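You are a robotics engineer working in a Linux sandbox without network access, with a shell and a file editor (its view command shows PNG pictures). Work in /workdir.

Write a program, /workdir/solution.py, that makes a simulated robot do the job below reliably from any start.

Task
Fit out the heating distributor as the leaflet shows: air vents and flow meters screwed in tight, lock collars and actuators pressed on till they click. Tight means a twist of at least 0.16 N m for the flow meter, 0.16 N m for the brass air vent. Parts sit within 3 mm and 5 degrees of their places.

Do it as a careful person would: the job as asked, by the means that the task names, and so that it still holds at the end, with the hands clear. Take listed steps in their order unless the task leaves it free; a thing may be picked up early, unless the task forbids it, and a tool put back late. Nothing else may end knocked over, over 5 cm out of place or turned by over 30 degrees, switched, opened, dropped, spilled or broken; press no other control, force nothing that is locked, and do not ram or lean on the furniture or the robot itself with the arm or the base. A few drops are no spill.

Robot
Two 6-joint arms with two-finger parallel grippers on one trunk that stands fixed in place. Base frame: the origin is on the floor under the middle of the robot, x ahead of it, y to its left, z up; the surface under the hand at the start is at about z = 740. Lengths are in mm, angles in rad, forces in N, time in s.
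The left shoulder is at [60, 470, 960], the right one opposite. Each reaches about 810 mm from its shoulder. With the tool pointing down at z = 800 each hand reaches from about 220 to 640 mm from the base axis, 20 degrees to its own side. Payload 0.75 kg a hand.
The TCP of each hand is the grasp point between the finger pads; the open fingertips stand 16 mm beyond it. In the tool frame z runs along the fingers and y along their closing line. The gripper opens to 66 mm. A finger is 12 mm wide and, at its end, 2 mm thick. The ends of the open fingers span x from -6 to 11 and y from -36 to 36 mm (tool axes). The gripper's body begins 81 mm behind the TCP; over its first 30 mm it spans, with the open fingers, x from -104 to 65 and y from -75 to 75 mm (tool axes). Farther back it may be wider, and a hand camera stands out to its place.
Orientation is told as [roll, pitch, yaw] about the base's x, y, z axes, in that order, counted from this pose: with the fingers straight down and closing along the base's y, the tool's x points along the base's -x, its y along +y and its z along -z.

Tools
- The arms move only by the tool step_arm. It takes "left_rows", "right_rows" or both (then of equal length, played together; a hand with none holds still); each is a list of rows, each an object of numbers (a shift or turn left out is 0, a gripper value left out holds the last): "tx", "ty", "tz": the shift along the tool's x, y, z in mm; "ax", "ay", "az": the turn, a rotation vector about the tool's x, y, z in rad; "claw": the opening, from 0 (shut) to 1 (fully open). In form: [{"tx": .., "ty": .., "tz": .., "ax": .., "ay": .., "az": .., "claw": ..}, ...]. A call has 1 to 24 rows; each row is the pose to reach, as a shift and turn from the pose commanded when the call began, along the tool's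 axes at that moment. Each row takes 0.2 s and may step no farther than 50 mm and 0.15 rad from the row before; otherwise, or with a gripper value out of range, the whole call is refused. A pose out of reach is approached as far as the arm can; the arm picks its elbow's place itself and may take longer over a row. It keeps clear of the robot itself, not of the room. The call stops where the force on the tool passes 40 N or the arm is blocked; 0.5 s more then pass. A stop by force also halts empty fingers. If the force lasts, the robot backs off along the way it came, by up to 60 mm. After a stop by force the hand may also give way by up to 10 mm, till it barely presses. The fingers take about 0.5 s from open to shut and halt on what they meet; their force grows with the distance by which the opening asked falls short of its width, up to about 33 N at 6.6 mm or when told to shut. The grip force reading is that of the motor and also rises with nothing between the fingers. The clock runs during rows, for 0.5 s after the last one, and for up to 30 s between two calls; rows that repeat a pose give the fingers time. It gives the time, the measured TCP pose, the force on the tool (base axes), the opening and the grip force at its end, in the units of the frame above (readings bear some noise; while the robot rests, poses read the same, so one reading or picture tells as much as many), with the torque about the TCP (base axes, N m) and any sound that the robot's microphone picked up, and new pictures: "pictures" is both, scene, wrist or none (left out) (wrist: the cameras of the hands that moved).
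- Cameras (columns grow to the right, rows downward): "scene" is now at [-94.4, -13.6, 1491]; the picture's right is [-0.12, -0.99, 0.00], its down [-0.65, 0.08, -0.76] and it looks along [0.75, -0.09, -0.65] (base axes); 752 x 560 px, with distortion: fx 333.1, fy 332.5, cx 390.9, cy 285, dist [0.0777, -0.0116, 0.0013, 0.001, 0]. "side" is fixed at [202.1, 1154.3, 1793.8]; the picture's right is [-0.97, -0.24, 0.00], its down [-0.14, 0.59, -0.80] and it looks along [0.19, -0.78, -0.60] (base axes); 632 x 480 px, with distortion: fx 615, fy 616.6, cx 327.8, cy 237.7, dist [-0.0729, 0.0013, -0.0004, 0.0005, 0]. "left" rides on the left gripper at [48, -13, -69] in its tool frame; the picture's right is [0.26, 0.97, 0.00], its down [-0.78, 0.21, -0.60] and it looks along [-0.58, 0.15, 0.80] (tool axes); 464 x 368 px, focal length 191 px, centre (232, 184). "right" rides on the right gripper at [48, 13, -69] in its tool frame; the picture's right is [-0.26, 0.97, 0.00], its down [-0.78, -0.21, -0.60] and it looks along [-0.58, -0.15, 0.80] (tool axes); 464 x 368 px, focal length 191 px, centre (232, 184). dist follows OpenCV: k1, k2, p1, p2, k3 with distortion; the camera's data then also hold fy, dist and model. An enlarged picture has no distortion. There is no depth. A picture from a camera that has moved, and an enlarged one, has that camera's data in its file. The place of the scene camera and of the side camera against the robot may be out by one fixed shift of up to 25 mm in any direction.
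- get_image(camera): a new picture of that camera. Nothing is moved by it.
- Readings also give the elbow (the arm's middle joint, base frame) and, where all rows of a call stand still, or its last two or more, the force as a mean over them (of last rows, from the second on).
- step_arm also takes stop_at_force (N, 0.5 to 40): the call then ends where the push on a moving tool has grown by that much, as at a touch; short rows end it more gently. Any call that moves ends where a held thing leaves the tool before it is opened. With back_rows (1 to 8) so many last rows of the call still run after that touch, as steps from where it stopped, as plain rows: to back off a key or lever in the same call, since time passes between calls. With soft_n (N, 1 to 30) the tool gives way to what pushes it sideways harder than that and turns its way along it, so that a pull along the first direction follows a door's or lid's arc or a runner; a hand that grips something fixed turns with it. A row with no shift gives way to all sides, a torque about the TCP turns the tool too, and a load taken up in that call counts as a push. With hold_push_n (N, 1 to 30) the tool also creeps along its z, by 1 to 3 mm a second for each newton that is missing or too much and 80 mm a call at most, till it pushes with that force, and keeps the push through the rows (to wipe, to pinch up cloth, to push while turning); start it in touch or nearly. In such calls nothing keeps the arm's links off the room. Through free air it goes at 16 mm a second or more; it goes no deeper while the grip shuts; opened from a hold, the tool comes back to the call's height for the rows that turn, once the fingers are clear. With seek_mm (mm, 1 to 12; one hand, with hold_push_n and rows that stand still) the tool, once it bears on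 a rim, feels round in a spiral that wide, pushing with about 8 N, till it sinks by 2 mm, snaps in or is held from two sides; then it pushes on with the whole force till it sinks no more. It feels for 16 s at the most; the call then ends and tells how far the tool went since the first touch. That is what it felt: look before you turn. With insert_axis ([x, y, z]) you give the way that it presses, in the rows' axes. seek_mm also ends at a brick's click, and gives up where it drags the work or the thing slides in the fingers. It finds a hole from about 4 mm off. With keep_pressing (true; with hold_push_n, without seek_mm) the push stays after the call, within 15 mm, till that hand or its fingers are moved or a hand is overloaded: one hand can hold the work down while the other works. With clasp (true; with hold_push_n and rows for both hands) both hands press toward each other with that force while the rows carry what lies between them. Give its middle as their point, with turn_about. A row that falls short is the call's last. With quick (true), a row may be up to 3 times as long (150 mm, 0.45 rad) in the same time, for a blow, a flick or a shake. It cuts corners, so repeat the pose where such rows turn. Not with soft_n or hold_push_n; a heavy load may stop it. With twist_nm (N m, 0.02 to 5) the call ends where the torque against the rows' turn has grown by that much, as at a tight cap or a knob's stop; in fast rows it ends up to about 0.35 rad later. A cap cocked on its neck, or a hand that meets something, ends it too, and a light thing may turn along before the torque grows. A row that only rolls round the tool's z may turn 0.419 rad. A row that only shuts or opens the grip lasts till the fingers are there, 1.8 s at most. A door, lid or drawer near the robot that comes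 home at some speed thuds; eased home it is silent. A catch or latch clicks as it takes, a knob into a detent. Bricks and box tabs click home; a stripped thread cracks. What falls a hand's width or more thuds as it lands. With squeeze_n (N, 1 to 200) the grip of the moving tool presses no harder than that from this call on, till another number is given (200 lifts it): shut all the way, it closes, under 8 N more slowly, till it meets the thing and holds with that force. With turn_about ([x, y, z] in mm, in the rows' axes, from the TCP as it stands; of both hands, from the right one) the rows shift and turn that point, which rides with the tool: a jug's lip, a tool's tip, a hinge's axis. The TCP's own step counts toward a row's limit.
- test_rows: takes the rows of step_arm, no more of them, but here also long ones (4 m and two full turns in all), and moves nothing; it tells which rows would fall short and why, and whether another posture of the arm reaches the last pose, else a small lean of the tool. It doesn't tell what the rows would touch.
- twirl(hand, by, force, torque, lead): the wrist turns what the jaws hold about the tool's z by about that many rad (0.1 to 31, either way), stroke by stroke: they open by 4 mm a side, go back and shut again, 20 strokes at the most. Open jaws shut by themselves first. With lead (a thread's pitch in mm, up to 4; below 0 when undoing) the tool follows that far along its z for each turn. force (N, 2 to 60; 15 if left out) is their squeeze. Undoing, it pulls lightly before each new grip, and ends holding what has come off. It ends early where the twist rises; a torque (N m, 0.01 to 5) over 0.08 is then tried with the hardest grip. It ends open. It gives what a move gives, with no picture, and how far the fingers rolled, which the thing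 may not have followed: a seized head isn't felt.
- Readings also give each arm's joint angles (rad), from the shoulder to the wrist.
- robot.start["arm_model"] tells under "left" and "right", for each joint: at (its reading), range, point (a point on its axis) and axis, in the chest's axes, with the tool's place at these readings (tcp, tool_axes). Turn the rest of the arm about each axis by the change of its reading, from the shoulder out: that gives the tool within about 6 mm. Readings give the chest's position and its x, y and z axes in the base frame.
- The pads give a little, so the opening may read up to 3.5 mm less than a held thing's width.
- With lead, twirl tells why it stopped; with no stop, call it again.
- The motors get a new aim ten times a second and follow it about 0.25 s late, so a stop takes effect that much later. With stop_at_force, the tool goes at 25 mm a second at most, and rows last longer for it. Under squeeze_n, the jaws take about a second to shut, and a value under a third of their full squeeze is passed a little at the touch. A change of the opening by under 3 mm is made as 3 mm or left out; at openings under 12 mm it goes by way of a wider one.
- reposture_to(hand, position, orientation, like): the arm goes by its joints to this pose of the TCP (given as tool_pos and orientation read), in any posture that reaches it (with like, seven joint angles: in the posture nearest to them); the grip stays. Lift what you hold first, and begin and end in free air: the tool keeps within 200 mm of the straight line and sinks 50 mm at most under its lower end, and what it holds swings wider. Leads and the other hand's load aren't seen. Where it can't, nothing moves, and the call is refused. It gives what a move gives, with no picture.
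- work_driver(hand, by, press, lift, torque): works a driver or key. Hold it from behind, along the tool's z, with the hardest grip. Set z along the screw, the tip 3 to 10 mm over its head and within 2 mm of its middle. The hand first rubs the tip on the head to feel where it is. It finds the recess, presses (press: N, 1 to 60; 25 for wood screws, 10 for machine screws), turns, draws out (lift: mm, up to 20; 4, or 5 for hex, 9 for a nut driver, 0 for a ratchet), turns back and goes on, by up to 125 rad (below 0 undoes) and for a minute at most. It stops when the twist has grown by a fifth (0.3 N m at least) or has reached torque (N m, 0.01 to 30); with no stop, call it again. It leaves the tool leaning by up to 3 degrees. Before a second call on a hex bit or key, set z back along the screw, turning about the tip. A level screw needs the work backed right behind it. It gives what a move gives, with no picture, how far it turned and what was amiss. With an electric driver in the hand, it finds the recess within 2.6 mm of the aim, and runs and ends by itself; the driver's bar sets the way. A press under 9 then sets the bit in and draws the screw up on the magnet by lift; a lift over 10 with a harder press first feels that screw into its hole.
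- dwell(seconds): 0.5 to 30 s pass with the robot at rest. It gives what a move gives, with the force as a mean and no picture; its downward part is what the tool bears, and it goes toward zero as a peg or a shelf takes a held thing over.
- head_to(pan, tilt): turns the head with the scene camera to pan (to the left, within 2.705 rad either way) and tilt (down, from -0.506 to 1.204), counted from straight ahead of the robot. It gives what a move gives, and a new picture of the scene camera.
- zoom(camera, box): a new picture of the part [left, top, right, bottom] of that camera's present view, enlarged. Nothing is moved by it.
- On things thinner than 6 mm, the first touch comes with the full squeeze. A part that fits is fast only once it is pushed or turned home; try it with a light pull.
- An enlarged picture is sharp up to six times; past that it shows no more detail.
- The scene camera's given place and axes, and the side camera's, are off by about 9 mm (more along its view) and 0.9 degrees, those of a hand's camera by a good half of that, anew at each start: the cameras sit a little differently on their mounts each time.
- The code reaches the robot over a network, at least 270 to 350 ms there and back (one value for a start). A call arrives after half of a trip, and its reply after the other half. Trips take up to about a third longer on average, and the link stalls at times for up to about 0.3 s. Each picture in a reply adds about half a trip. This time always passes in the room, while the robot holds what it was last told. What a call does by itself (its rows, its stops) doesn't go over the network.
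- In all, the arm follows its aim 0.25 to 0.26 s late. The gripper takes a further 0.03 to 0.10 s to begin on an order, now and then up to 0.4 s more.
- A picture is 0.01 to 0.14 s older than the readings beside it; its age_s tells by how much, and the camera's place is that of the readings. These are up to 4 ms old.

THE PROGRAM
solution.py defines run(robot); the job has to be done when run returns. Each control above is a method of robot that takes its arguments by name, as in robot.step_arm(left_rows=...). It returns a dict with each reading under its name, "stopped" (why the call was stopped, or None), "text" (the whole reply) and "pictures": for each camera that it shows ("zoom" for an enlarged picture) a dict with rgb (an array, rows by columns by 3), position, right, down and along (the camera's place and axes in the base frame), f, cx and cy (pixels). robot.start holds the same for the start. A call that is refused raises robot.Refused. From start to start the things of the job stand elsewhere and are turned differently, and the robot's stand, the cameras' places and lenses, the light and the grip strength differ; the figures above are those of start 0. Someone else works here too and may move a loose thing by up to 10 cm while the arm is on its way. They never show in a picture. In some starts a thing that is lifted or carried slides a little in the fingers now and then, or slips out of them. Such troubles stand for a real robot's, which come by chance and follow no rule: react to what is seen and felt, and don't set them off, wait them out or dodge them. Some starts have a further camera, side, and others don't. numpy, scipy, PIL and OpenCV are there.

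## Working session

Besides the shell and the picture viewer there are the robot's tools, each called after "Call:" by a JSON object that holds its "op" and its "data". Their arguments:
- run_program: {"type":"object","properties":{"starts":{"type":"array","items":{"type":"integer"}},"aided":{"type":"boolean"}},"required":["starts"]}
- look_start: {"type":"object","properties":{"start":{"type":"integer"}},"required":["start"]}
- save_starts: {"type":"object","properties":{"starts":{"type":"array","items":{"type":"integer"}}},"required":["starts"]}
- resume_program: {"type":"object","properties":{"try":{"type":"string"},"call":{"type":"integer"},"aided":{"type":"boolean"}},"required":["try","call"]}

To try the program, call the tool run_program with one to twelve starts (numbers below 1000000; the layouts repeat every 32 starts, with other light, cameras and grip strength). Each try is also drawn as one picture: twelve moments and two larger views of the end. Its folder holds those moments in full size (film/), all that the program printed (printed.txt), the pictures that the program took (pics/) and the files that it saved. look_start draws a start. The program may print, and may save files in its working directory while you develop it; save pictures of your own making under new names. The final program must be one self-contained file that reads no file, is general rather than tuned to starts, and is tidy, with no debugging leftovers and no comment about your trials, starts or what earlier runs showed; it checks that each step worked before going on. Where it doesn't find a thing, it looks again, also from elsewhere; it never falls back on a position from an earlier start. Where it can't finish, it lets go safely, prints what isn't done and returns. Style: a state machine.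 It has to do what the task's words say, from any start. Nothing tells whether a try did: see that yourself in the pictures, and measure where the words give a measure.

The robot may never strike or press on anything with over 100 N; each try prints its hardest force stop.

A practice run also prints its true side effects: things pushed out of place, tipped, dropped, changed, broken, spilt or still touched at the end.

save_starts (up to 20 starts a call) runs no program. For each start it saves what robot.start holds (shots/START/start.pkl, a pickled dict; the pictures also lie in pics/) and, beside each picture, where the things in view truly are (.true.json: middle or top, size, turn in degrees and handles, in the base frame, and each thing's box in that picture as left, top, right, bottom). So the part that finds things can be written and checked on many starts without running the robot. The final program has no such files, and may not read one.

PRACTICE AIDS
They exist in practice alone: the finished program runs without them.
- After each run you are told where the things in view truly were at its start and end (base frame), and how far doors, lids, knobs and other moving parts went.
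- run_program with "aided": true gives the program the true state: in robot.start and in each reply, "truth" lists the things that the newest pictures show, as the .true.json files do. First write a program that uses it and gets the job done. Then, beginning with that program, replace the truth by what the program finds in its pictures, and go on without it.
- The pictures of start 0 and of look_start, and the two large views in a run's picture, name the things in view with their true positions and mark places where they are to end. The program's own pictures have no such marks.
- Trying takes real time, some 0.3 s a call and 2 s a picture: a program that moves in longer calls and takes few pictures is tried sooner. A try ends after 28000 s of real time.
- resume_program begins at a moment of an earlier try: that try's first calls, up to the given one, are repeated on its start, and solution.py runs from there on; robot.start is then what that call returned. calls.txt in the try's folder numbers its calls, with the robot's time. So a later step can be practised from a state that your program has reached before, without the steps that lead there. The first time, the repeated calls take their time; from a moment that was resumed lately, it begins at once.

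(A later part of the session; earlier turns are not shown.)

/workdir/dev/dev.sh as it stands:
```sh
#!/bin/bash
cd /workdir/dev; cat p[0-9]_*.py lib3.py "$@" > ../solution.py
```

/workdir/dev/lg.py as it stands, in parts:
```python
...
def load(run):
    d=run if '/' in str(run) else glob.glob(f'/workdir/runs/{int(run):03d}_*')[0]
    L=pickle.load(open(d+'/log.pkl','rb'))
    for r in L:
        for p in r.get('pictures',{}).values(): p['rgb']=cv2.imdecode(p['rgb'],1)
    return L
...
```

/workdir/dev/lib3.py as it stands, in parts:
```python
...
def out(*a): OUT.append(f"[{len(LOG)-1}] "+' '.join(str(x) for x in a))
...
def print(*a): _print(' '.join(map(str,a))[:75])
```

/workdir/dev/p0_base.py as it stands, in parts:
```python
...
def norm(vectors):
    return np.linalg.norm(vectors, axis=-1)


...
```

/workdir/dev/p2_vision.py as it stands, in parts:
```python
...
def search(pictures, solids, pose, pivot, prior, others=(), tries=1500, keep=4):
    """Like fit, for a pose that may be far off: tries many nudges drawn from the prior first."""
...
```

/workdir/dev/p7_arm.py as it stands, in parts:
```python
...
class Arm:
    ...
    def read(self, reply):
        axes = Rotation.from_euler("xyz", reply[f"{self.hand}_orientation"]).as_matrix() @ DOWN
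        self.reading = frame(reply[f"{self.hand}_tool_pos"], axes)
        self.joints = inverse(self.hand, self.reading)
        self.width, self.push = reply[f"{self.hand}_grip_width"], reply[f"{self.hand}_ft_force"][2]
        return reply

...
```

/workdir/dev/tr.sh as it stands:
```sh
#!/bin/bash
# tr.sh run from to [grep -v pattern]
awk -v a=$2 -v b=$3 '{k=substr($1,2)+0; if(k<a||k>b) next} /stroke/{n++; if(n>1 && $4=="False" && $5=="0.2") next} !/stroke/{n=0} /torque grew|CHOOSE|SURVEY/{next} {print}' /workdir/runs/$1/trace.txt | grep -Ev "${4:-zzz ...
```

```bash
cd /workdir/dev && cat p8_plan.py lib3.py; ./dev.sh
```

```text
# ---------------------------------------------------------------------------
# Planning: which arm, with its fingers leaning how far, and from which side
# ---------------------------------------------------------------------------

TILTS = np.arange(0.2, 1.25, 0.1)
HEADINGS = np.radians(np.arange(-180, 180, 5))
LEAST_ROOM, AMPLE_ROOM = 1.0, 9.0
POOR, GOOD = 1.5, 6.5                   # merits: not to be tried; not to be bettered by a handover
PICK_SPARE, REGRIP_SPARE = 20.0, 12.0   # how much wider than the part the fingers open
SLIDE = 26.0                            # how far a collar may slide down its glass by itself
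HOVER = 20.0


@dataclass
class Stance:
    """How a hand stands to a part."""
    arm: Arm
    hold: np.ndarray   # the tool's pose in the part's frame
    heading: float     # the turn of that frame about the part's axis
    sweep: float       # how far the hand can turn about the axis either way
    merit: float

    def tool(self, site, turn=0.0):
        return site @ frame(axes=about(UP, self.heading + turn)) @ self.hold


def holds_at(height):
    """Tool poses, one for each tilt, with the fingertips on a part's axis."""
    return frame(UP * height, aim(0, TILTS)) @ frame(-TIP)


def ease(joints):
    """From 0 down: how far the arm keeps from being stretched, from a straight wrist and from its limits."""
    _, _, elbow, roll, wrist, twist = np.moveaxis(joints, -1, 0)
    possible = (elbow > 0.23) & (wrist > 0.25) & (wrist < 2.0) & (abs(roll) < 2.0) & (abs(twist) < 2.4)
    return np.where(possible, 20 * np.minimum(elbow - 0.5, 0) + 6 * np.minimum(wrist - 0.5, 0) - 0.3 * abs(twist), -np.inf)


def stances(arm, obstacles, site, holds, rise, opening, sweeping=False):
    """For each hold, the best stance to a part at a site, from where the hand can also rise so far."""
    poses = site @ frame(axes=about(UP, HEADINGS)) @ holds[:, None]
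    joints = arm.joints_for(poses)
    merit = np.minimum(ease(joints), ease(arm.joints_for(raised(poses, rise))))
    possible = np.isfinite(merit)
    if possible.any():
        room = obstacles.clearance(*arm.balls(joints[possible], opening), AMPLE_ROOM)
        merit[possible] += np.where(room > LEAST_ROOM, room, -np.inf)
    merit -= 2 * abs(np.arccos(np.clip(-poses[..., 2, 2], -1, 1)) - 0.5)
    spans = (2, 3, 4, 5, 7, 10) if sweeping else (0,)
    merit = np.stack([minimum_filter1d(merit, 2 * span + 1, axis=1, mode="wrap") + (2 * np.log2(span / 10) if span else 0)
                      for span in spans], 1)
    best = [np.unravel_index(table.argmax(), table.shape) for table in merit]
    return [Stance(arm, hold, HEADINGS[heading], np.radians(5 * spans[span]), table.max())
            for hold, table, (span, heading) in zip(holds, merit, best)]


def best_of(options):
    best = max(options, key=lambda option: option.merit, default=None)
    return best if best and np.isfinite(best.merit) else None


def pick_stances(world, arm, part):
    obstacles = world.obstacles(part.foot, without=[part])
    return stances(arm, obstacles, part.pose, holds_at(part.kind.grip), 25, part.kind.width + PICK_SPARE)


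def put_stances(world, arm, place, holds, without=()):
    kind, final = place.kind, place.home is not None
    lift = SLIDE if final and kind is COLLAR else 0
    return stances(arm, world.obstacles(place.rest, without), frame(place.rest + UP * lift), holds, place.mouth + kind.sleeve + 8 - lift,
                   kind.width + REGRIP_SPARE, sweeping=final and not kind.straddle)


def fastening_stance(world, arms, seat):
    kind, obstacles = seat.kind, world.obstacles(seat.home)
    if kind.straddle:
        task = frame(seat.home), holds_at(kind.height + 2.7), 15, kind.straddle
    else:
        task = frame(seat.home), holds_at(kind.grip + 1.5), 15, kind.width + REGRIP_SPARE, True
    return best_of(stance for arm in arms for stance in stances(arm, obstacles, *task))


@dataclass
class Move:
    part: Part
    stance: Stance   # at the pick
    place: Place
    merit: float


def jointly(first, second):
    """The merit of two steps, which is mostly that of the worse one."""
    return 0.85 * min(first, second) + 0.15 * max(first, second)


def waiting_places(world, kind):
    """Where a part can wait: a pressed-on one on the table, a threaded one in the block or, a vent, in a meter's port."""
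    if kind.straddle:
        spots = grid((300, 450), (-100, 101), 50).reshape(-1, 3)
        room = world.obstacles().clearance(spots[:, None] + UP * 100, np.zeros(1), 100)
        room = np.minimum(room, world.obstacles().clearance(spots[:, None] + UP * 20, np.zeros(1), 100) + 80)
        return [Place(kind, spots[k], 0) for k in np.argsort(-room)[:3]]
    places = [Place(kind, seat.home + UP * 0.5, 10) for seat in world.seats if kind is VENT and seat.kind is METER]
    places += [Place(kind, apply(world.block, foot), 11) for owner, foot in BLOCK_HOLES if owner is kind and world.block is not None]
    return [place for place in places if all(norm((part.foot - place.rest)[:2]) > 15 for part in world.loose + world.mounted())]


def next_move(world, arms, seat):
    """The move that brings a part to the seat or, where no one hand does well, to where it can be gripped anew."""
    parts = [part for part in world.loose if part.kind is seat.kind]
    waiting = [part for part in parts if part.foot[2] > TABLE + 50]

    def picks_of(parts):
        return {(arm, part): pick_stances(world, arm, part) for arm in arms for part in parts}

    def puts_at(place):
        return {arm: put_stances(world, arm, place, holds_at(place.kind.grip), waiting) for arm in arms}

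    def best_move(picks, place, puts):
        return best_of(Move(part, pick, place, jointly(pick.merit, put.merit))
                       for (arm, part), options in picks.items() for pick, put in zip(options, puts[arm]))

    picks, puts = picks_of(parts), puts_at(seat)
    options = [best_move(picks, seat, puts)]
    if parts and not (options[0] and options[0].merit > GOOD):
        for place in waiting_places(world, seat.kind):
            onward = best_move(picks_of([Part(seat.kind, frame(place.rest))]), seat, puts)
            first = onward and best_move(picks, place, puts_at(place))
            options.append(first and replace(first, merit=jointly(first.merit, onward.merit) - 2))
    return best_of(option for option in options if option and option.merit > POOR)

# ======== development harness ========
import pickle, time, sys, traceback
np.set_printoptions(precision=1, suppress=True, linewidth=200)
LOG=[]; TAG=['']; OUT=[]; JOB=[None]
def out(*a): OUT.append(f"[{len(LOG)-1}] "+' '.join(str(x) for x in a))
class Spy:
    def __init__(s,robot):
        s._r=robot; s.start=robot.start; s.Refused=robot.Refused; s._rec('start',robot.start,{})
    def _rec(s,name,r,k):
        rec={a:b for a,b in r.items() if a not in('pictures','text','arm_model')}
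        rec['pictures']={c:dict(p,rgb=cv2.imencode('.jpg',p['rgb'],[1,92])[1]) for c,p in r.get('pictures',{}).items()}
        rec.update(name=name,args=k,tag=TAG[0])
        a=JOB[0] and JOB[0].arm
        if a is not None and name!='step_arm': rec['cam']=a.camera(); rec['hold']=a.hold if a.held else None; rec['mount']=a.mount(); rec['width']=a.width
        LOG.append(rec)
        if r.get('stopped') or r.get('heard'): out('   >>',(r.get('stopped') or '')[:110],r.get('heard') or '')
    def __getattr__(s,name):
        def f(**k):
            r=getattr(s._r,name)(**k); s._rec(name,r,k); return r
        return f
def toworld():
    w=JOB[0].world; flip=abs(bearing(w.distributor[:3,0]))>1.5
    return w.distributor@inv(frame((550,10,740),about(UP,np.pi)) if flip else frame((550,-10,740)))
def tru(kind,near):
    key=kind.name.split()[-1]; T=toworld()
    for r in LOG[::-1][:3]:
        c=[t for t in r.get('truth') or [] if key in t['name']]
        c=[(apply(T,[*t['centre'][:2],t['foot_top_z'][0]]),t) for t in c]
        c=[x for x in c if norm((x[0]-near)[:2])<25]
        if c: return f"TRUE d{c[0][0]-near} tilt {c[0][1]['tilt']} yaw {c[0][1]['yaw']}"
    return ''
def wrap(cls,name,after):
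    f=getattr(cls,name)
    def g(self,*a,**k):
        r=f(self,*a,**k); after(self,r,*a,**k); return r
    setattr(cls,name,g)
LAST=[None]; LASTS=[]
def keep(fn):
    def g(*a,**k):
        r=fn(*a,**k); LAST[0]=r; fn.__name__=='search' and LASTS.append(r); return r
    return g
fit=keep(fit); search=keep(search)
def ds(s): return '%s t%.2f h%.0f±%.0f m%.1f'%(s.arm.hand[0],np.arccos(-s.hold[2,2]),np.degrees(s.heading),np.degrees(s.sweep),s.merit) if s else 'NONE'
def lastF(a):
    r=[r for r in LOG[::-1][:8] if r['name']=='step_arm'][0]; return f"F{np.array(r[a.hand+'_ft_force'])} Tz {r[a.hand+'_torque'][2]}"
wrap(Arm,'find',lambda a,r,w,p,*x,**k: out('  find %.2f n%d'%(LAST[0].score,LAST[0].count),None if r is None else r[:3,3]-p.foot,tru(p.kind,p.foot)))
def _hold(a,r,d):
    P=a.part_pose(); h=inv(a.hold); LOG[-1]['est']=(a.held.kind.name,a.hand,P,a.camera(),toworld(),a.hold)
    out('  hold %.2f'%max(f.score for f in LASTS[-2:]),'w',a.width,'tip',apply(a.hold,TIP),'tilt',np.degrees(P[:2,2]),tru(a.held.kind,P[:3,3]))
wrap(Arm,'check_hold',_hold)
_learn=Arm.learn
def learn(a,p,solids,*x):
    T=a.tool(); r=_learn(a,p,solids,*x)
    if len(solids)>10: out('  bearings',r,'%.2f n%d'%(LAST[0].score,LAST[0].count),(a.tool()-T)[:3,3])
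    return r
Arm.learn=learn
wrap(Job,'lower',lambda j,r,p,at,d: out('  lower',r,j.arm.part_pose()[:3,3]-p.rest,'to',d,lastF(j.arm)))
wrap(Arm,'bear',lambda a,r,path,*x,**k: len(path)==19 and x and out('  circle',a.part_pose()[:3,3]-JOB[0].move.place.rest,lastF(a)))
wrap(Arm,'settle',lambda a,r,g: out('  settled',gap(g,a.tool())[:3]))
wrap(Job,'stroke',lambda j,r,poses,t,**k: out('  stroke %.0f'%np.degrees(r[0]),r[1],t,'w',j.arm.width,lastF(j.arm),gap(poses[-1],j.arm.tool())[:3]))
wrap(Job,'height_over_home',lambda j,r,s: out('  height %.1f'%r,tru(s.kind,s.home)))
wrap(Job,'choose',lambda j,r: r is State.PICK and out('  move',j.move.part.kind.name,j.move.part.foot,ds(j.move.stance),'->',j.move.place.rest,'%.1f'%j.move.merit))
wrap(Job,'fastening',lambda j,r: out('  fasten',ds(j.stance)))
wrap(Job,'survey',lambda j,r: out('  loose',' '.join(p.kind.name.split()[-1][:3]+str(p.foot[:2].round().astype(int)) for p in j.world.loose),'block',j.world.block is not None))
wrap(Job,'start',lambda j,r: out('  dist',j.world.distributor[:2,3],'leaflet',None if j.world.leaflet is None else j.world.leaflet[:2,3]))
wrap(Arm,'claw',lambda a,r,o: TAG[0]=='pick' and o==0 and out('  closed',a.width,lastF(a)))
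_follow=Arm.follow
def follow(a,path,*x,**k):
    r=_follow(a,path,*x,**k)
    if TAG[0]=='press' and len(path)==2 and isinstance(path,list): out('  push',lastF(a),a.tool()[:3,3]-JOB[0].seat.home)
    return r
Arm.follow=follow
def staged(name):
    f=getattr(Job,name)
    def g(self):
        TAG[0]=name; t=[r['time'] for r in LOG if 'time' in r][-1]
        out(name.upper(),'t=%.0f'%t,'cpu=%.0f'%time.process_time())
        if name in('choose','put','screw','press','pick'):
            r=self.robot; hr=self.head.robot; self.robot=self.head.robot=None
            for a in self.arms: a.robot=None
            views=[self.head.view]+[a.view for a in self.arms]
            for v in views: v.rgb=v.smooth=None
            try: LOG[-1].setdefault('jobs',{})[name]=snapshot(self)
            finally:
                self.robot=self.head.robot=r
                for a in self.arms: a.robot=r
        try: return f(self)
        except Setback as e: out('  SETBACK',e); raise
    setattr(Job,name,g)
def snapshot(j):
    w=j.world; P=lambda p: p and (p.kind.name,p.pose.copy(),p.sunk)
    return dict(dist=w.distributor,leaflet=w.leaflet,block=w.block,loose=[P(p) for p in w.loose],seats=[(P(s.part),s.done) for s in w.seats],camera=j.head.camera,
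        arms=[{k:(v.copy() if hasattr(v,'copy') else v) for k,v in vars(a).items() if k not in('robot','view','held')} for a in j.arms])
for st in State:
    if st is not State.END: staged(st.name.lower())
def run(robot):
    JOB[0]=Job(Spy(robot))
    try: JOB[0].run()
    except Exception: out(traceback.format_exc()); raise
    finally:
        pickle.dump(LOG,open('log.pkl','wb')); open('trace.txt','w').write('\n'.join(OUT)+'\n')

_print=print
def print(*a): _print(' '.join(map(str,a))[:75])
```

Call:
{"op": "run_program", "data": {"starts": [1,3,4,5], "aided": true}}

```text
start 1: the program ran to its end; ended at 2213 s after 1073 calls; force stops 0; side effects: none; picture: runs/018_start1/film.png
truly, at the start (base frame, mm): brass air vent middle [540.0, 269.0, 787.0], turned -88.0 degrees; brass air vent middle [542.0, 199.0, 787.0], turned -88.0 degrees; flow meter middle [472.0, 293.0, 788.0], turned -88.0 degrees; flow meter middle [473.0, 233.0, 788.0], turned -88.0 degrees; flow meter middle [475.0, 173.0, 788.0], turned -88.0 degrees; red lock collar middle [399.0, -250.0, 753.0], turned -108.0 degrees; red lock collar middle [477.0, -295.0, 753.0], turned -88.0 degrees; red lock collar middle [387.0, -326.0, 753.0], turned -75.0 degrees; white valve actuator middle [580.0, -190.0, 767.0], turned -94.0 degrees; white valve actuator middle [671.0, -342.0, 767.0], turned -52.0 degrees; white valve actuator middle [535.0, -387.0, 767.0], turned -91.0 degrees; drilled wooden block middle [507.0, 234.0, 751.0], turned -88.0 degrees
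truly, at the end (base frame, mm): brass air vent middle [500.0, -132.0, 847.0], turned -44.0 degrees; brass air vent middle [600.0, -132.0, 847.0], turned -42.0 degrees; flow meter middle [500.0, 45.0, 848.0], turned -32.0 degrees; flow meter middle [500.0, -10.0, 848.0], turned -28.0 degrees; flow meter middle [500.0, -65.0, 848.0], turned -104.0 degrees; red lock collar middle [500.0, -10.0, 830.0], turned -44.0 degrees; red lock collar middle [500.0, -65.0, 830.0], turned -107.0 degrees; red lock collar middle [500.0, 45.0, 830.0], turned -95.0 degrees; white valve actuator middle [600.0, -10.0, 838.0], turned -104.0 degrees; white valve actuator middle [600.0, 45.0, 838.0], turned 57.0 degrees; white valve actuator middle [600.0, -65.0, 838.0], turned -86.0 degrees
PICK: the actuator is not where it was seen
All parts are fitted.

start 3: the program ran to its end; ended at 2129 s after 1089 calls; force stops 1, the hardest at 40 N; side effects: none; picture: runs/018_start3/film.png
truly, at the start (base frame, mm): brass air vent middle [486.0, 299.0, 787.0], turned -122.0 degrees; brass air vent middle [449.0, 240.0, 787.0], turned -122.0 degrees; flow meter middle [443.0, 356.0, 788.0], turned -122.0 degrees; flow meter middle [410.0, 306.0, 788.0], turned -122.0 degrees; flow meter middle [378.0, 255.0, 788.0], turned -122.0 degrees; red lock collar middle [409.0, -261.0, 753.0], turned -87.0 degrees; red lock collar middle [463.0, -283.0, 753.0], turned -99.0 degrees; red lock collar middle [509.0, -366.0, 753.0], turned -76.0 degrees; white valve actuator middle [589.0, -198.0, 767.0], turned -86.0 degrees; white valve actuator middle [580.0, -308.0, 767.0], turned -91.0 degrees; white valve actuator middle [668.0, -337.0, 767.0], turned -79.0 degrees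; drilled wooden block middle [439.0, 287.0, 751.0], turned -122.0 degrees
truly, at the end (base frame, mm): brass air vent middle [600.0, -132.0, 847.0], turned -67.0 degrees; brass air vent middle [500.0, -132.0, 847.0], turned -52.0 degrees; flow meter middle [500.0, -65.0, 848.0], turned -59.0 degrees; flow meter middle [500.0, -10.0, 848.0], turned -59.0 degrees; flow meter middle [500.0, 45.0, 848.0], turned -48.0 degrees; red lock collar middle [500.0, 45.0, 830.0], turned 3.0 degrees; red lock collar middle [500.0, -10.0, 830.0], turned -26.0 degrees; red lock collar middle [500.0, -65.0, 830.0], turned -82.0 degrees; white valve actuator middle [600.0, -10.0, 838.0], turned -95.0 degrees; white valve actuator middle [600.0, -65.0, 838.0], turned 9.0 degrees; white valve actuator middle [600.0, 45.0, 838.0], turned -14.0 degrees
SCREW: the left arm was stopped: stopped in row 10 (left hand): the force o
All parts are fitted.

start 4: the program ran to its end; ended at 2298 s after 1112 calls; force stops 0; side effects: none; picture: runs/018_start4/film.png
truly, at the start (base frame, mm): brass air vent middle [487.0, 316.0, 787.0], turned -114.0 degrees; brass air vent middle [459.0, 252.0, 787.0], turned -114.0 degrees; flow meter middle [435.0, 367.0, 788.0], turned -114.0 degrees; flow meter middle [411.0, 312.0, 788.0], turned -114.0 degrees; flow meter middle [387.0, 257.0, 788.0], turned -114.0 degrees; red lock collar middle [456.0, -196.0, 753.0], turned -83.0 degrees; red lock collar middle [363.0, -232.0, 753.0], turned -124.0 degrees; red lock collar middle [413.0, -296.0, 753.0], turned -98.0 degrees; white valve actuator middle [643.0, -287.0, 767.0], turned -59.0 degrees; white valve actuator middle [554.0, -347.0, 767.0], turned -92.0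 degrees; white valve actuator middle [703.0, -358.0, 767.0], turned -97.0 degrees; drilled wooden block middle [442.0, 298.0, 751.0], turned -114.0 degrees
truly, at the end (base frame, mm): brass air vent middle [500.0, -132.0, 847.0], turned -138.0 degrees; brass air vent middle [600.0, -132.0, 847.0], turned -130.0 degrees; flow meter middle [500.0, 45.0, 848.0], turned -151.0 degrees; flow meter middle [500.0, -10.0, 848.0], turned -151.0 degrees; flow meter middle [500.0, -65.0, 848.0], turned -174.0 degrees; red lock collar middle [500.0, -65.0, 830.0], turned -120.0 degrees; red lock collar middle [500.0, 45.0, 830.0], turned -151.0 degrees; red lock collar middle [500.0, -10.0, 830.0], turned -118.0 degrees; white valve actuator middle [646.0, -340.0, 762.0], turned 2.0 degrees; white valve actuator middle [600.0, -10.0, 838.0], turned -91.0 degrees; white valve actuator middle [600.0, 45.0, 838.0], turned 9.0 degrees; drilled wooden block middle [443.0, 297.0, 751.0], turned -113.0 degrees
PICK: the lock collar is not where it was seen
PICK: the right arm was stopped: stopped in row 2 (right hand): the held th
Not done: actuator

start 5: the program ran to its end; ended at 2028 s after 1004 calls; force stops 0; side effects: none; picture: runs/018_start5/film.png
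truly, at the start (base frame, mm): brass air vent middle [439.0, 260.0, 787.0], turned -88.0 degrees; brass air vent middle [441.0, 190.0, 787.0], turned -88.0 degrees; flow meter middle [370.0, 283.0, 788.0], turned -88.0 degrees; flow meter middle [372.0, 223.0, 788.0], turned -88.0 degrees; flow meter middle [374.0, 163.0, 788.0], turned -88.0 degrees; red lock collar middle [507.0, -218.0, 753.0], turned -69.0 degrees; red lock collar middle [464.0, -321.0, 753.0], turned -74.0 degrees; red lock collar middle [417.0, -392.0, 753.0], turned -76.0 degrees; white valve actuator middle [451.0, -150.0, 767.0], turned -92.0 degrees; white valve actuator middle [542.0, -321.0, 767.0], turned -112.0 degrees; white valve actuator middle [664.0, -390.0, 767.0], turned -113.0 degrees; drilled wooden block middle [406.0, 224.0, 751.0], turned -88.0 degrees
truly, at the end (base frame, mm): brass air vent middle [500.0, -132.0, 847.0], turned -104.0 degrees; brass air vent middle [600.0, -132.0, 847.0], turned -98.0 degrees; flow meter middle [500.0, 45.0, 848.0], turned -111.0 degrees; flow meter middle [500.0, -10.0, 848.0], turned -118.0 degrees; flow meter middle [500.0, -65.0, 848.0], turned -129.0 degrees; red lock collar middle [500.0, -65.0, 830.0], turned -93.0 degrees; red lock collar middle [500.0, -10.0, 830.0], turned 8.0 degrees; red lock collar middle [500.0, 45.0, 830.0], turned 47.0 degrees; white valve actuator middle [600.0, 45.0, 838.0], turned -107.0 degrees; white valve actuator middle [600.0, -65.0, 838.0], turned -7.0 degrees; white valve actuator middle [600.0, -10.0, 838.0], turned -38.0 degrees
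All parts are fitted.
```

```bash
cd /workdir/dev; for s in 1 3 4 5; do echo == $s; grep -nE "SETBACK|>> stopped.*(force|held|block)" /workdir/runs/018_start$s/trace.txt | grep -v "torque grew" | cut -c1-200; done; cat /workdir/runs/018_start4/printed.txt | head -30; ./tr.sh 018_start4 1020 1200
```

```text
== 1
408:[925]   SETBACK the actuator is not where it was seen
== 3
168:[379]    >> stopped in row 10 (left hand): the force on the tool passed its limit at 40 N (the readings are from after the 
169:[379]   SETBACK the left arm was stopped: stopped in row 10 (left hand): the force on the tool passed its limit at 40 N (the readings are from after the stop); the commanded pose is now the measur
== 4
298:[755]   SETBACK the lock collar is not where it was seen
447:[995]    >> stopped in row 2 (right hand): the held thing left the tool; the commanded pose is now the measured one 
448:[995]   SETBACK the right arm was stopped: stopped in row 2 (right hand): the held thing left the tool; the commanded pose is now the measured one
== 5
PICK: the lock collar is not where it was seen
PICK: the right arm was stopped: stopped in row 2 (right hand): the held th
Not done: actuator
[1020] settled [ 0.3 -0.3 1.3]
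[1021] bearings True 0.36 n491 [-0.2 0. -0.9]
[1022] hold 0.57 w 41.8 tip [-0.8 -0. 29.1] tilt [ 0. -0.1] TRUE d[-0. 0.2 0.6] tilt 0
[1023] settled [ 0.9 -1. -0.1]
[1024] lower True [ 0.2 0.8 -2.1] to 0.0 F[2. 0.9 8.6] Tz 0.07
[1025] bearings True 0.33 n593 [ 0.4 -0.3 0.5]
[1026] hold 0.62 w 41.8 tip [-0.8 -0. 29.1] tilt [0.1 0.1] TRUE d[-0.6 -0.5 1.1] tilt 0
[1029] fasten r t0.70 h40±0 m8.6
[1029] PRESS t=2145 cpu=196
[1032] bearings True 0.48 n244 [-0.4 -0.2 0. ]
[1033] settled [-0.4 -1. -1.7]
[1035] bearings True 0.44 n277 [ 0.1 -0.2 0.4]
[1035] find 0.63 n120 [-0.6 -0.1 -0. ] TRUE d[-0. -0. 0.2] tilt 0
[1035] height 0.7 TRUE d[-0. -0. 1.] tilt 0
[1038] push F[-3.1 -2.3 16.9] Tz 0.0 [-2.5 -2.2 72.5]
[1039] push F[-11.9 -10.2 20.6] Tz 0.01 [-2.2 -1.9 72.2]
[1040] >> snap
[1040] push F[-18.1 -14.9 26.8] Tz 0.03 [-3. -2.3 71.3]
[1048] loose block True
[1048] LOOK_AROUND t=2171 cpu=199
[1080] loose block True
[1080] LOOK_AROUND t=2234 cpu=204
[1112] loose block True
[1112] FINISH t=2297 cpu=209
```

View /workdir/runs/018_start4/film.png

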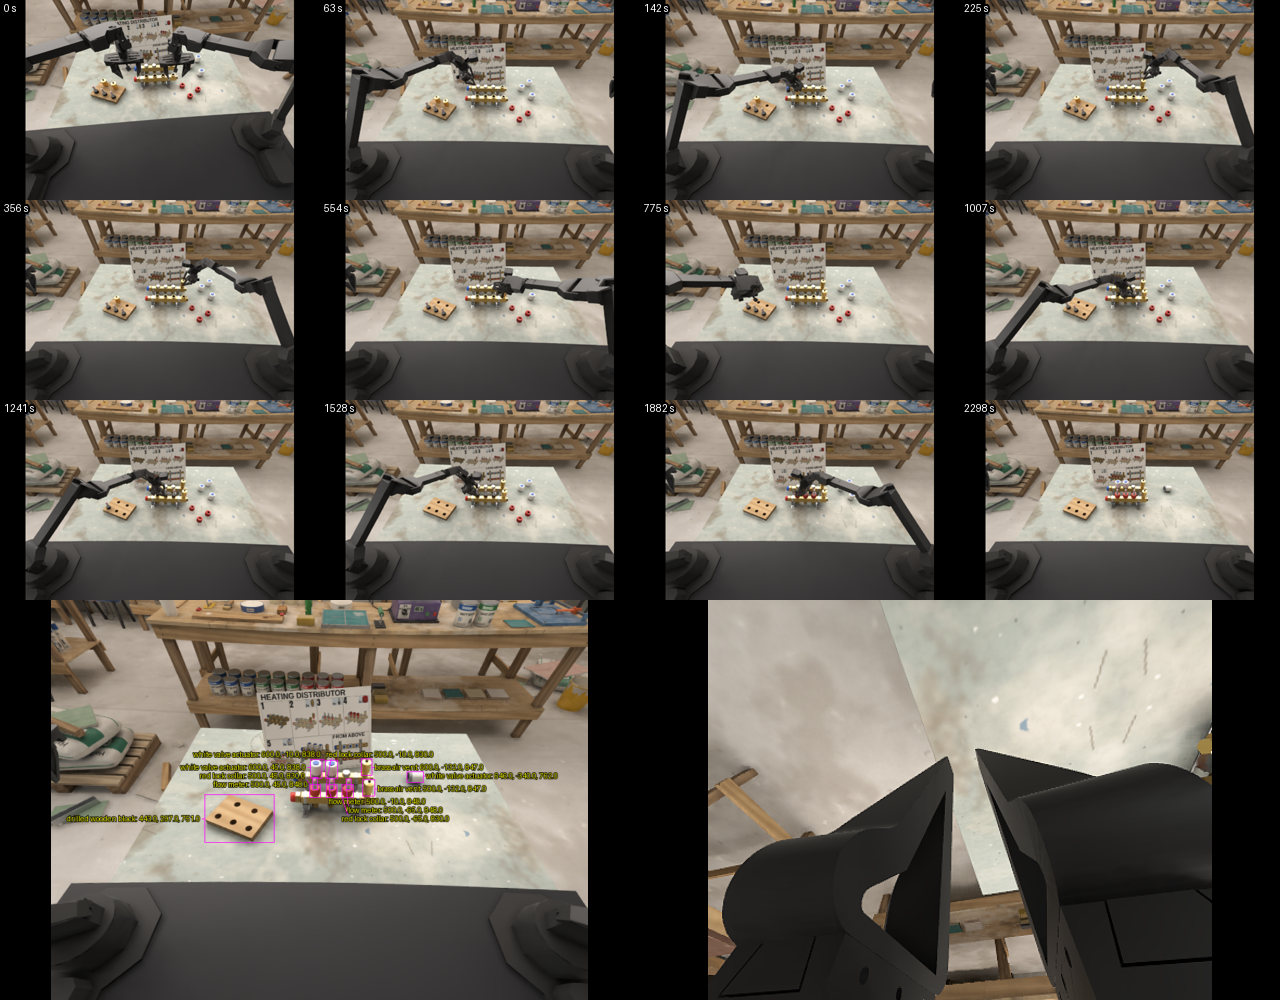

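```bash
cd /workdir/dev && ./tr.sh 018_start4 975 1003; echo; ./tr.sh 018_start3 360 400; python3 - <<'E'
import pickle,numpy as np
L=pickle.load(open('/workdir/runs/018_start4/log.pkl','rb'))
for i in range(988,1003):
    r=L[i]; print(i,r['name'],r.get('time'),r.get('right_tool_pos'),r.get('right_grip_width'),r.get('heard'),len(r['args'].get('right_rows',[])),[ (t['centre'],t['tilt']) for t in r.get('truth') or [] if 'actuator' in t['name'] and t['centre'][2]<830])
E
```

```text
[976] push F[ 8.5 -6.1 18.4] Tz 0.03 [-0.7 1.4 71.9]
[977] >> snap
[977] push F[-0.9 2.5 24.9] Tz -0.02 [-1.9 1.8 70.9]
[984] loose act[ 554 -337] act[ 643 -278] block True
[984] move actuator [ 642.8 -278.1 740. ] r t0.70 h-15±0 m8.2 -> [602.3 -1.3 811.5] 8.2
[984] PICK t=2066 cpu=187
[987] find 0.49 n125 [ 3.2 2.4 -0.4] TRUE d[ 1. -0.4 0. ] tilt 0
[990] find 0.55 n154 [0.6 0.3 0.9] TRUE d[-2.1 -2.8 0.4] tilt 0
[993] closed 41.6 F[-8.5 -4. 2.4] Tz -0.01
[995] >> stopped in row 2 (right hand): the held thing left the tool
[995] SETBACK the right arm was stopped: stopped in row 2 (right hand): the held thing left the tool
[995] RECOVER t=2088 cpu=187
[1002] loose act[ 554 -337] block True
[1002] move actuator [ 553.5 -336.7 740. ] r t0.70 h50±0 m8.0 -> [602.3 -1.3 811.5] 8.1
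[1002] PICK t=2100 cpu=191

[360] bearings True 0.38 n840 [0.1 0.3 0.3]
[361] hold 0.50 w 24.6 tip [-0.6 -0.1 16.4] tilt [-1.9 0.5] TRUE d[-1.2 0.5 0.6] tilt 0
[362] stroke 71 False 0.2 w 24.4 F[ 1. -4. 2.5] Tz 0.12 [ 0.6 -1. 0.4]
[365] fasten l t0.70 h-50±35 m7.0
[365] SCREW t=760 cpu=91
[368] bearings True 0.39 n826 [-0.4 0.1 -0.4]
[370] bearings True 0.39 n880 [ 0.1 0.2 -0.2]
[370] find 0.38 n160 [ 0.2 -0.1 3.1] TRUE d[0. 0. 4.] tilt 0
[370] height 6.6 TRUE d[0. 0. 7.5] tilt 0
[374] stroke 70 False 0.2 w 24.4 F[-10.6 8.6 0.8] Tz 0.14 [-0.2 1.1 -2.2]
[379] >> stopped in row 10 (left hand): the force on the tool passed its limit at 40 N (the readings are from after the 
[379] SETBACK the left arm was stopped: stopped in row 10 (left hand): the force on the tool passed its limit at 40 N (the readings are from after the
[379] RECOVER t=786 cpu=92
[387] loose met[390 238] met[423 289] col[ 514 -383] col[ 415 -277] col[ 469 -300] act[ 594 -216] act[ 584 -325] act[ 672 -355] block True
[387] fasten l t0.70 h-50±35 m6.9
[387] SCREW t=800 cpu=96
[391] bearings True 0.38 n803 [-0.7 -0.3 -0.3]
[393] bearings True 0.38 n887 [0.4 0.2 0. ]
[393] find 0.38 n159 [ 0.3 -0.2 2.5] TRUE d[0. 0. 3.] tilt 0
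[393] height 6.0 TRUE d[0. 0. 6.5] tilt 0
[397] stroke 70 False 0.2 w 24.4 F[-7. 4.3 0. ] Tz 0.16 [ 0. -0.1 -1.4]
988 step_arm 2078.8 [638.0, -288.8, 820.0] 62.8 None 2 [([643.0, -287.0, 767.0], 0), ([554.0, -347.0, 767.0], 0)]
989 step_arm 2079.9 [639.5, -288.1, 806.2] 62.8 None 1 [([643.0, -287.0, 767.0], 0), ([554.0, -347.0, 767.0], 0)]
990 get_image None None None None 0 [([643.0, -287.0, 767.0], 0), ([554.0, -347.0, 767.0], 0)]
991 step_arm 2081.7 [635.6, -290.4, 787.8] 62.8 None 1 [([643.0, -287.0, 767.0], 0), ([554.0, -347.0, 767.0], 0)]
992 step_arm 2082.9 [638.6, -290.2, 784.8] 62.8 None 1 [([643.0, -287.0, 767.0], 0), ([554.0, -347.0, 767.0], 0)]
993 step_arm 2084.4 [639.4, -289.7, 784.9] 41.6 None 2 [([643.0, -287.0, 768.0], 0), ([554.0, -347.0, 767.0], 0)]
994 step_arm 2085.8 [639.2, -290.1, 799.6] 41.6 None 3 [([643.0, -287.0, 782.0], 0), ([554.0, -347.0, 767.0], 0)]
995 step_arm 2087.9 [641.8, -289.1, 846.1] 0.0 None 2 [([646.0, -340.0, 762.0], 90), ([554.0, -347.0, 767.0], 0)]
996 step_arm 2089.2 [641.7, -289.8, 846.5] 0.0 None 2 [([646.0, -340.0, 762.0], 90), ([554.0, -347.0, 767.0], 0)]
997 step_arm 2090.9 [642.4, -288.8, 846.7] 55.1 None 2 [([646.0, -340.0, 762.0], 90), ([554.0, -347.0, 767.0], 0)]
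998 step_arm 2093.0 [641.5, -287.2, 904.8] 55.1 None 6 [([646.0, -340.0, 762.0], 90), ([554.0, -347.0, 767.0], 0)]
999 step_arm 2098.4 [297.0, -570.5, 1077.7] 55.1 None 23 [([646.0, -340.0, 762.0], 90), ([554.0, -347.0, 767.0], 0)]
1000 step_arm 2099.6 [299.4, -568.6, 1068.9] 55.1 None 1 [([646.0, -340.0, 762.0], 90), ([554.0, -347.0, 767.0], 0)]
1001 zoom None None None None 0 [([646.0, -340.0, 762.0], 90), ([554.0, -347.0, 767.0], 0)]
1002 zoom None None None None 0 [([646.0, -340.0, 762.0], 90), ([554.0, -347.0, 767.0], 0)]
```

```bash
cd /workdir/dev && python3 - <<'E'
import pickle,numpy as np,re
np.set_printoptions(precision=1,suppress=True,linewidth=200)
L=pickle.load(open('/workdir/runs/018_start3/log.pkl','rb'))
for i in range(371,381):
    r=L[i]; print(i,r['name'],r.get('time'),r.get('left_tool_pos'),r.get('left_grip_width'),r.get('left_ft_force'),r.get('left_torque'),r.get('left_joint angles'),len(r['args'].get('left_rows',[])))
for s in (1,3,4,5):
    T=open(f'/workdir/runs/018_start{s}/trace.txt').read().split('\n')
    cur=None; out=[]
    for l in T:
        if 'fasten' in l: cur=[l.split('fasten')[1],[]]; out.append(cur)
        m=re.search(r'stroke.*F\[(.*?)\]',l)
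        if m and cur: cur[1].append(np.linalg.norm([float(x) for x in m.group(1).split()]))
    for n,f in out:
        if len(f)>1: print(s,n,len(f),'med %.0f max %.0f'%(np.median(f),max(f)))
E
grep -E "stroke.*True|height" /workdir/runs/018_start5/trace.txt | cut -c1-120 | head -50
```

```text
371 step_arm 769.8 [486.8, -74.5, 853.1] 38.4 [12.2, -20.6, -2.8] [0.11, 0.07, 0.07] [1.03, 1.061, 0.0, 0.682, -0.579, 0.899, 1.042] 1
372 step_arm 770.8 [486.2, -73.8, 849.6] 38.4 [13.1, -20.8, -3.8] [0.17, 0.13, 0.14] [1.03, 1.056, 0.0, 0.702, -0.585, 0.883, 1.049] 1
373 step_arm 772.2 [486.0, -73.4, 849.3] 24.4 [12.1, -20.7, -0.2] [0.2, 0.14, 0.1] [1.03, 1.052, 0.0, 0.71, -0.586, 0.88, 1.051] 2
374 step_arm 775.7 [497.9, -63.5, 849.6] 24.4 [-10.6, 8.6, 0.8] [0.02, -0.22, 0.14] [0.766, 1.014, 0.0, 0.794, 0.597, 0.799, -0.972] 13
375 step_arm 777.0 [497.8, -63.0, 849.5] 38.4 [2.7, -2.4, -1.2] [0.07, 0.11, -0.05] [0.766, 1.014, 0.0, 0.792, 0.595, 0.805, -0.983] 2
376 step_arm 779.8 [485.3, -72.2, 858.1] 38.4 [-10.0, 16.7, 1.1] [-0.1, 0.01, -0.07] [1.028, 1.03, 0.0, 0.726, -0.581, 0.883, 1.044] 10
377 step_arm 780.8 [485.9, -72.2, 850.9] 38.4 [-7.0, 12.9, 2.5] [0.17, 0.12, 0.13] [1.03, 1.047, 0.0, 0.716, -0.588, 0.881, 1.054] 1
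378 step_arm 782.2 [485.7, -73.4, 850.6] 24.2 [-10.7, 19.6, 1.8] [-0.27, -0.17, -0.12] [1.031, 1.058, 0.0, 0.696, -0.585, 0.894, 1.052] 2
379 step_arm 786.2 [494.3, -66.6, 853.1] 24.4 [2.4, -1.6, 6.9] [0.18, 0.27, -0.12] [0.86, 0.915, 0.0, 0.97, 0.201, 0.548, -0.276] 13
380 step_arm 787.4 [493.9, -66.6, 853.3] 24.4 [3.3, -2.8, 3.4] [0.14, 0.34, -0.05] [0.862, 0.911, 0.0, 0.977, 0.188, 0.541, -0.258] 2
1  r t0.60 h30±50 m8.4 16 med 16 max 22
1  r t0.50 h35±50 m8.6 16 med 11 max 21
1  l t0.70 h-50±35 m7.3 22 med 19 max 27
1  l t0.50 h-50±35 m7.7 23 med 20 max 27
1  l t0.50 h-65±50 m8.6 16 med 23 max 26
3  r t0.50 h30±50 m8.6 16 med 17 max 23
3  r t0.50 h35±50 m8.6 17 med 9 max 16
3  l t0.70 h-50±35 m6.9 21 med 20 max 29
3  l t0.50 h-50±35 m7.7 23 med 16 max 25
3  l t0.50 h-65±50 m8.6 16 med 19 max 24
4  r t0.60 h35±50 m8.4 17 med 15 max 18
4  r t0.50 h40±50 m8.6 18 med 12 max 22
4  l t0.80 h-50±35 m6.7 23 med 18 max 28
4  l t0.70 h-50±50 m8.1 18 med 19 max 25
4  l t0.60 h-55±50 m8.3 17 med 19 max 22
5  r t0.50 h30±50 m8.5 16 med 17 max 22
5  r t0.50 h35±50 m8.6 17 med 11 max 19
5  l t0.80 h-50±35 m6.6 23 med 17 max 27
5  l t0.70 h-50±50 m8.1 16 med 19 max 28
5  l t0.60 h-55±50 m8.4 15 med 16 max 19
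[107]   height 5.4 TRUE d[-0.  -0.3  5. ] tilt 0 yaw 164.0
[176]   stroke 22 True 0.2 w 31.5 F[-10.4  -4.2  -5.5] Tz -0.35 [ 0.4 -1.9  0.7]
[181]   stroke 14 True 0.3 w 31.5 F[-12.   -3.6  -0.7] Tz -0.38 [ 0.  -3.1 -0.9]
[183]   height 0.1 TRUE d[-0.  -0.3  0. ] tilt 0 yaw -98.0
[255]   height 5.6 TRUE d[-0.  -0.3  5. ] tilt 0 yaw 157.0
[324]   stroke 40 True 0.2 w 31.5 F[ 0.8  0.6 -0.4] Tz -0.24 [ 0.3 -1.7  0.4]
[334]   stroke 3 True 0.3 w 31.5 F[-6.5 -1.7 -4. ] Tz -0.37 [ 0.5 -2.8 -0.5]
[336]   height 0.1 TRUE d[-0.  -0.3  0. ] tilt 0 yaw -104.0
[374]   height 6.7 TRUE d[0.  0.  7.5] tilt 0 yaw 159.0
[473]   stroke 16 True 0.2 w 24.3 F[-3.3  5.8 -4.3] Tz -0.36 [-4.1 -2.4 -1.8]
[483]   stroke 17 True 0.3 w 24.5 F[-5.8 10.6 -2.3] Tz -0.22 [-6.8 -0.6  1.2]
[485]   height -0.4 TRUE d[0.  0.  0.5] tilt 0 yaw -129.0
[525]   height 6.9 TRUE d[0.  0.  7.5] tilt 0 yaw 173.0
[594]   stroke 67 True 0.2 w 24.3 F[ 4.5 -2.6  5.2] Tz -0.21 [-1.7  0.3  1.2]
[599]   stroke 17 True 0.3 w 24.3 F[-4.2  8.7 -4.1] Tz -0.43 [-5.3 -2.5 -0.8]
[601]   height -0.2 TRUE d[0.  0.  0.5] tilt 0 yaw -118.0
[641]   height 6.7 TRUE d[ 0.  -0.   7.5] tilt 0 yaw 149.0
[645]   stroke 15 True 0.2 w 24.3 F[-2.5  6.4 -4.1] Tz -0.21 [-5.8 -0.5 -5.2]
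[715]   stroke 16 True 0.3 w 24.3 F[-1.   3.6 -5.4] Tz -0.28 [-4.  -1.2  0.4]
[717]   height -0.2 TRUE d[ 0.  -0.   0.5] tilt 0 yaw -111.0
[756]   height 0.9 TRUE d[0. 0. 1.] tilt 0 yaw -93.0
[806]   height 0.8 TRUE d[0. 0. 1.] tilt 0 yaw 8.0
[855]   height 0.9 TRUE d[ 0. -0.  1.] tilt 0 yaw 47.0
[900]   height 0.2 TRUE d[0. 0. 1.] tilt 0 yaw -107.0
[946]   height 1.3 TRUE d[0. 0. 1.] tilt 0 yaw -38.0
[992]   height 1.1 TRUE d[0. 0. 1.] tilt 0 yaw -6.0
```

```bash
cd /workdir/dev && cat > st.py <<'E'
import pickle,numpy as np,re,sys
np.set_printoptions(precision=1,suppress=True,linewidth=200)
for run in sys.argv[1:]:
    L=pickle.load(open(f'/workdir/runs/{run}/log.pkl','rb'))
    T=open(f'/workdir/runs/{run}/trace.txt').read().split('\n')
    def yaw(i,hand):
        p=np.array(L[i][hand+'_tool_pos'])
        c=[t for t in L[i]['truth'] if ('vent' in t['name'] or 'meter' in t['name'])]
        t=min(c,key=lambda t:np.hypot(*(np.array(t['centre'][:2])-p[:2])))
        return t['yaw']
    rows=[]
    for l in T:
        if 'fasten' in l or 'FINISH' in l:
            if len(rows)>3: print(run[-6:],name.strip(),'|',' '.join(rows[-4:]))
            rows=[]; name=l.split('fasten')[-1]; hand='left' if name.strip()[0]=='l' else 'right'
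        m=re.search(r'\[(\d+)\]\s+stroke (-?\d+) (\w+) ([\d.]+) .*Tz (\S+)',l)
        if m and 'hand' in dir():
            i=int(m.group(1))
            try: d=(yaw(i-1,hand)-yaw(i,hand))%360
            except Exception: d=-1
            rows.append(f"[{m.group(2)}°/{d:.0f} {m.group(3)[0]}{m.group(4)} {m.group(5)}]")
E
python3 st.py 018_start1 018_start3 018_start4 018_start5
```

```text
start1 r t0.60 h30±50 m8.4 | [101°/101 F0.2 0.1] [22°/22 T0.2 -0.31] [12°/10 T0.3 -0.33] [99°/-1 F0.2 0.16]
start1 r t0.50 h35±50 m8.6 | [99°/99 F0.2 0.12] [27°/28 T0.2 -0.28] [13°/10 T0.3 -0.31] [68°/-1 F0.2 0.11]
start1 l t0.70 h-50±35 m7.3 | [70°/69 F0.2 0.11] [60°/49 T0.2 -0.46] [3°/356 T0.3 -0.36] [71°/-1 F0.2 0.1]
start1 l t0.50 h-50±35 m7.7 | [15°/14 T0.2 -0.28] [69°/8 F0.3 0.42] [10°/0 T0.3 -0.3] [100°/-1 F0.2 0.11]
start1 l t0.50 h-65±50 m8.6 | [100°/99 F0.2 0.12] [98°/36 F0.2 0.58] [5°/0 T0.2 -0.35] [8°/0 T0.3 -0.23]
start3 r t0.50 h30±50 m8.6 | [100°/101 F0.2 0.14] [15°/15 T0.2 -0.35] [15°/9 T0.3 -0.32] [98°/-1 F0.2 0.13]
start3 r t0.50 h35±50 m8.6 | [98°/32 F0.2 0.67] [3°/0 T0.2 -0.38] [27°/0 T0.3 -0.26] [71°/-1 F0.2 0.12]
start3 l t0.70 h-50±35 m6.9 | [41°/36 T0.2 -0.32] [69°/0 F0.3 0.34] [12°/359 T0.3 -0.37] [70°/-1 F0.2 0.1]
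start3 l t0.50 h-50±35 m7.7 | [14°/15 T0.2 -0.32] [68°/3 F0.3 0.37] [12°/0 T0.3 -0.27] [100°/-1 F0.2 0.07]
start3 l t0.50 h-65±50 m8.6 | [100°/99 F0.2 0.08] [99°/30 F0.2 0.48] [2°/0 T0.2 -0.27] [4°/0 T0.3 -0.2]
start4 r t0.60 h35±50 m8.4 | [19°/18 T0.2 -0.46] [98°/6 F0.3 0.51] [12°/0 T0.3 -0.29] [100°/-1 F0.2 0.11]
start4 r t0.50 h40±50 m8.6 | [98°/10 F0.3 0.54] [98°/0 F0.3 0.62] [10°/0 T0.3 -0.36] [70°/-1 F0.2 0.13]
start4 l t0.80 h-50±35 m6.7 | [19°/18 T0.2 -0.29] [69°/0 F0.3 0.52] [16°/0 T0.3 -0.31] [69°/-1 F0.2 0.11]
start4 l t0.70 h-50±50 m8.1 | [4°/358 T0.2 -0.41] [98°/3 F0.3 0.59] [33°/0 T0.3 -0.25] [100°/-1 F0.2 0.13]
start4 l t0.60 h-55±50 m8.3 | [99°/40 F0.2 0.56] [3°/359 T0.2 -0.36] [99°/0 F0.3 0.56] [5°/0 T0.3 -0.28]
start5 r t0.50 h30±50 m8.5 | [100°/99 F0.2 0.12] [22°/23 T0.2 -0.35] [14°/8 T0.3 -0.38] [99°/-1 F0.2 0.14]
start5 r t0.50 h35±50 m8.6 | [40°/34 T0.2 -0.24] [99°/0 F0.3 0.56] [3°/0 T0.3 -0.37] [71°/-1 F0.2 0.11]
start5 l t0.80 h-50±35 m6.6 | [16°/12 T0.2 -0.36] [68°/0 F0.3 0.41] [17°/0 T0.3 -0.22] [70°/-1 F0.2 0.06]
start5 l t0.70 h-50±50 m8.1 | [100°/100 F0.2 0.14] [67°/58 T0.2 -0.21] [17°/0 T0.3 -0.43] [100°/-1 F0.2 0.11]
start5 l t0.60 h-55±50 m8.4 | [100°/99 F0.3 0.18] [100°/100 F0.3 0.13] [100°/99 F0.3 0.35] [16°/13 T0.3 -0.28]
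```

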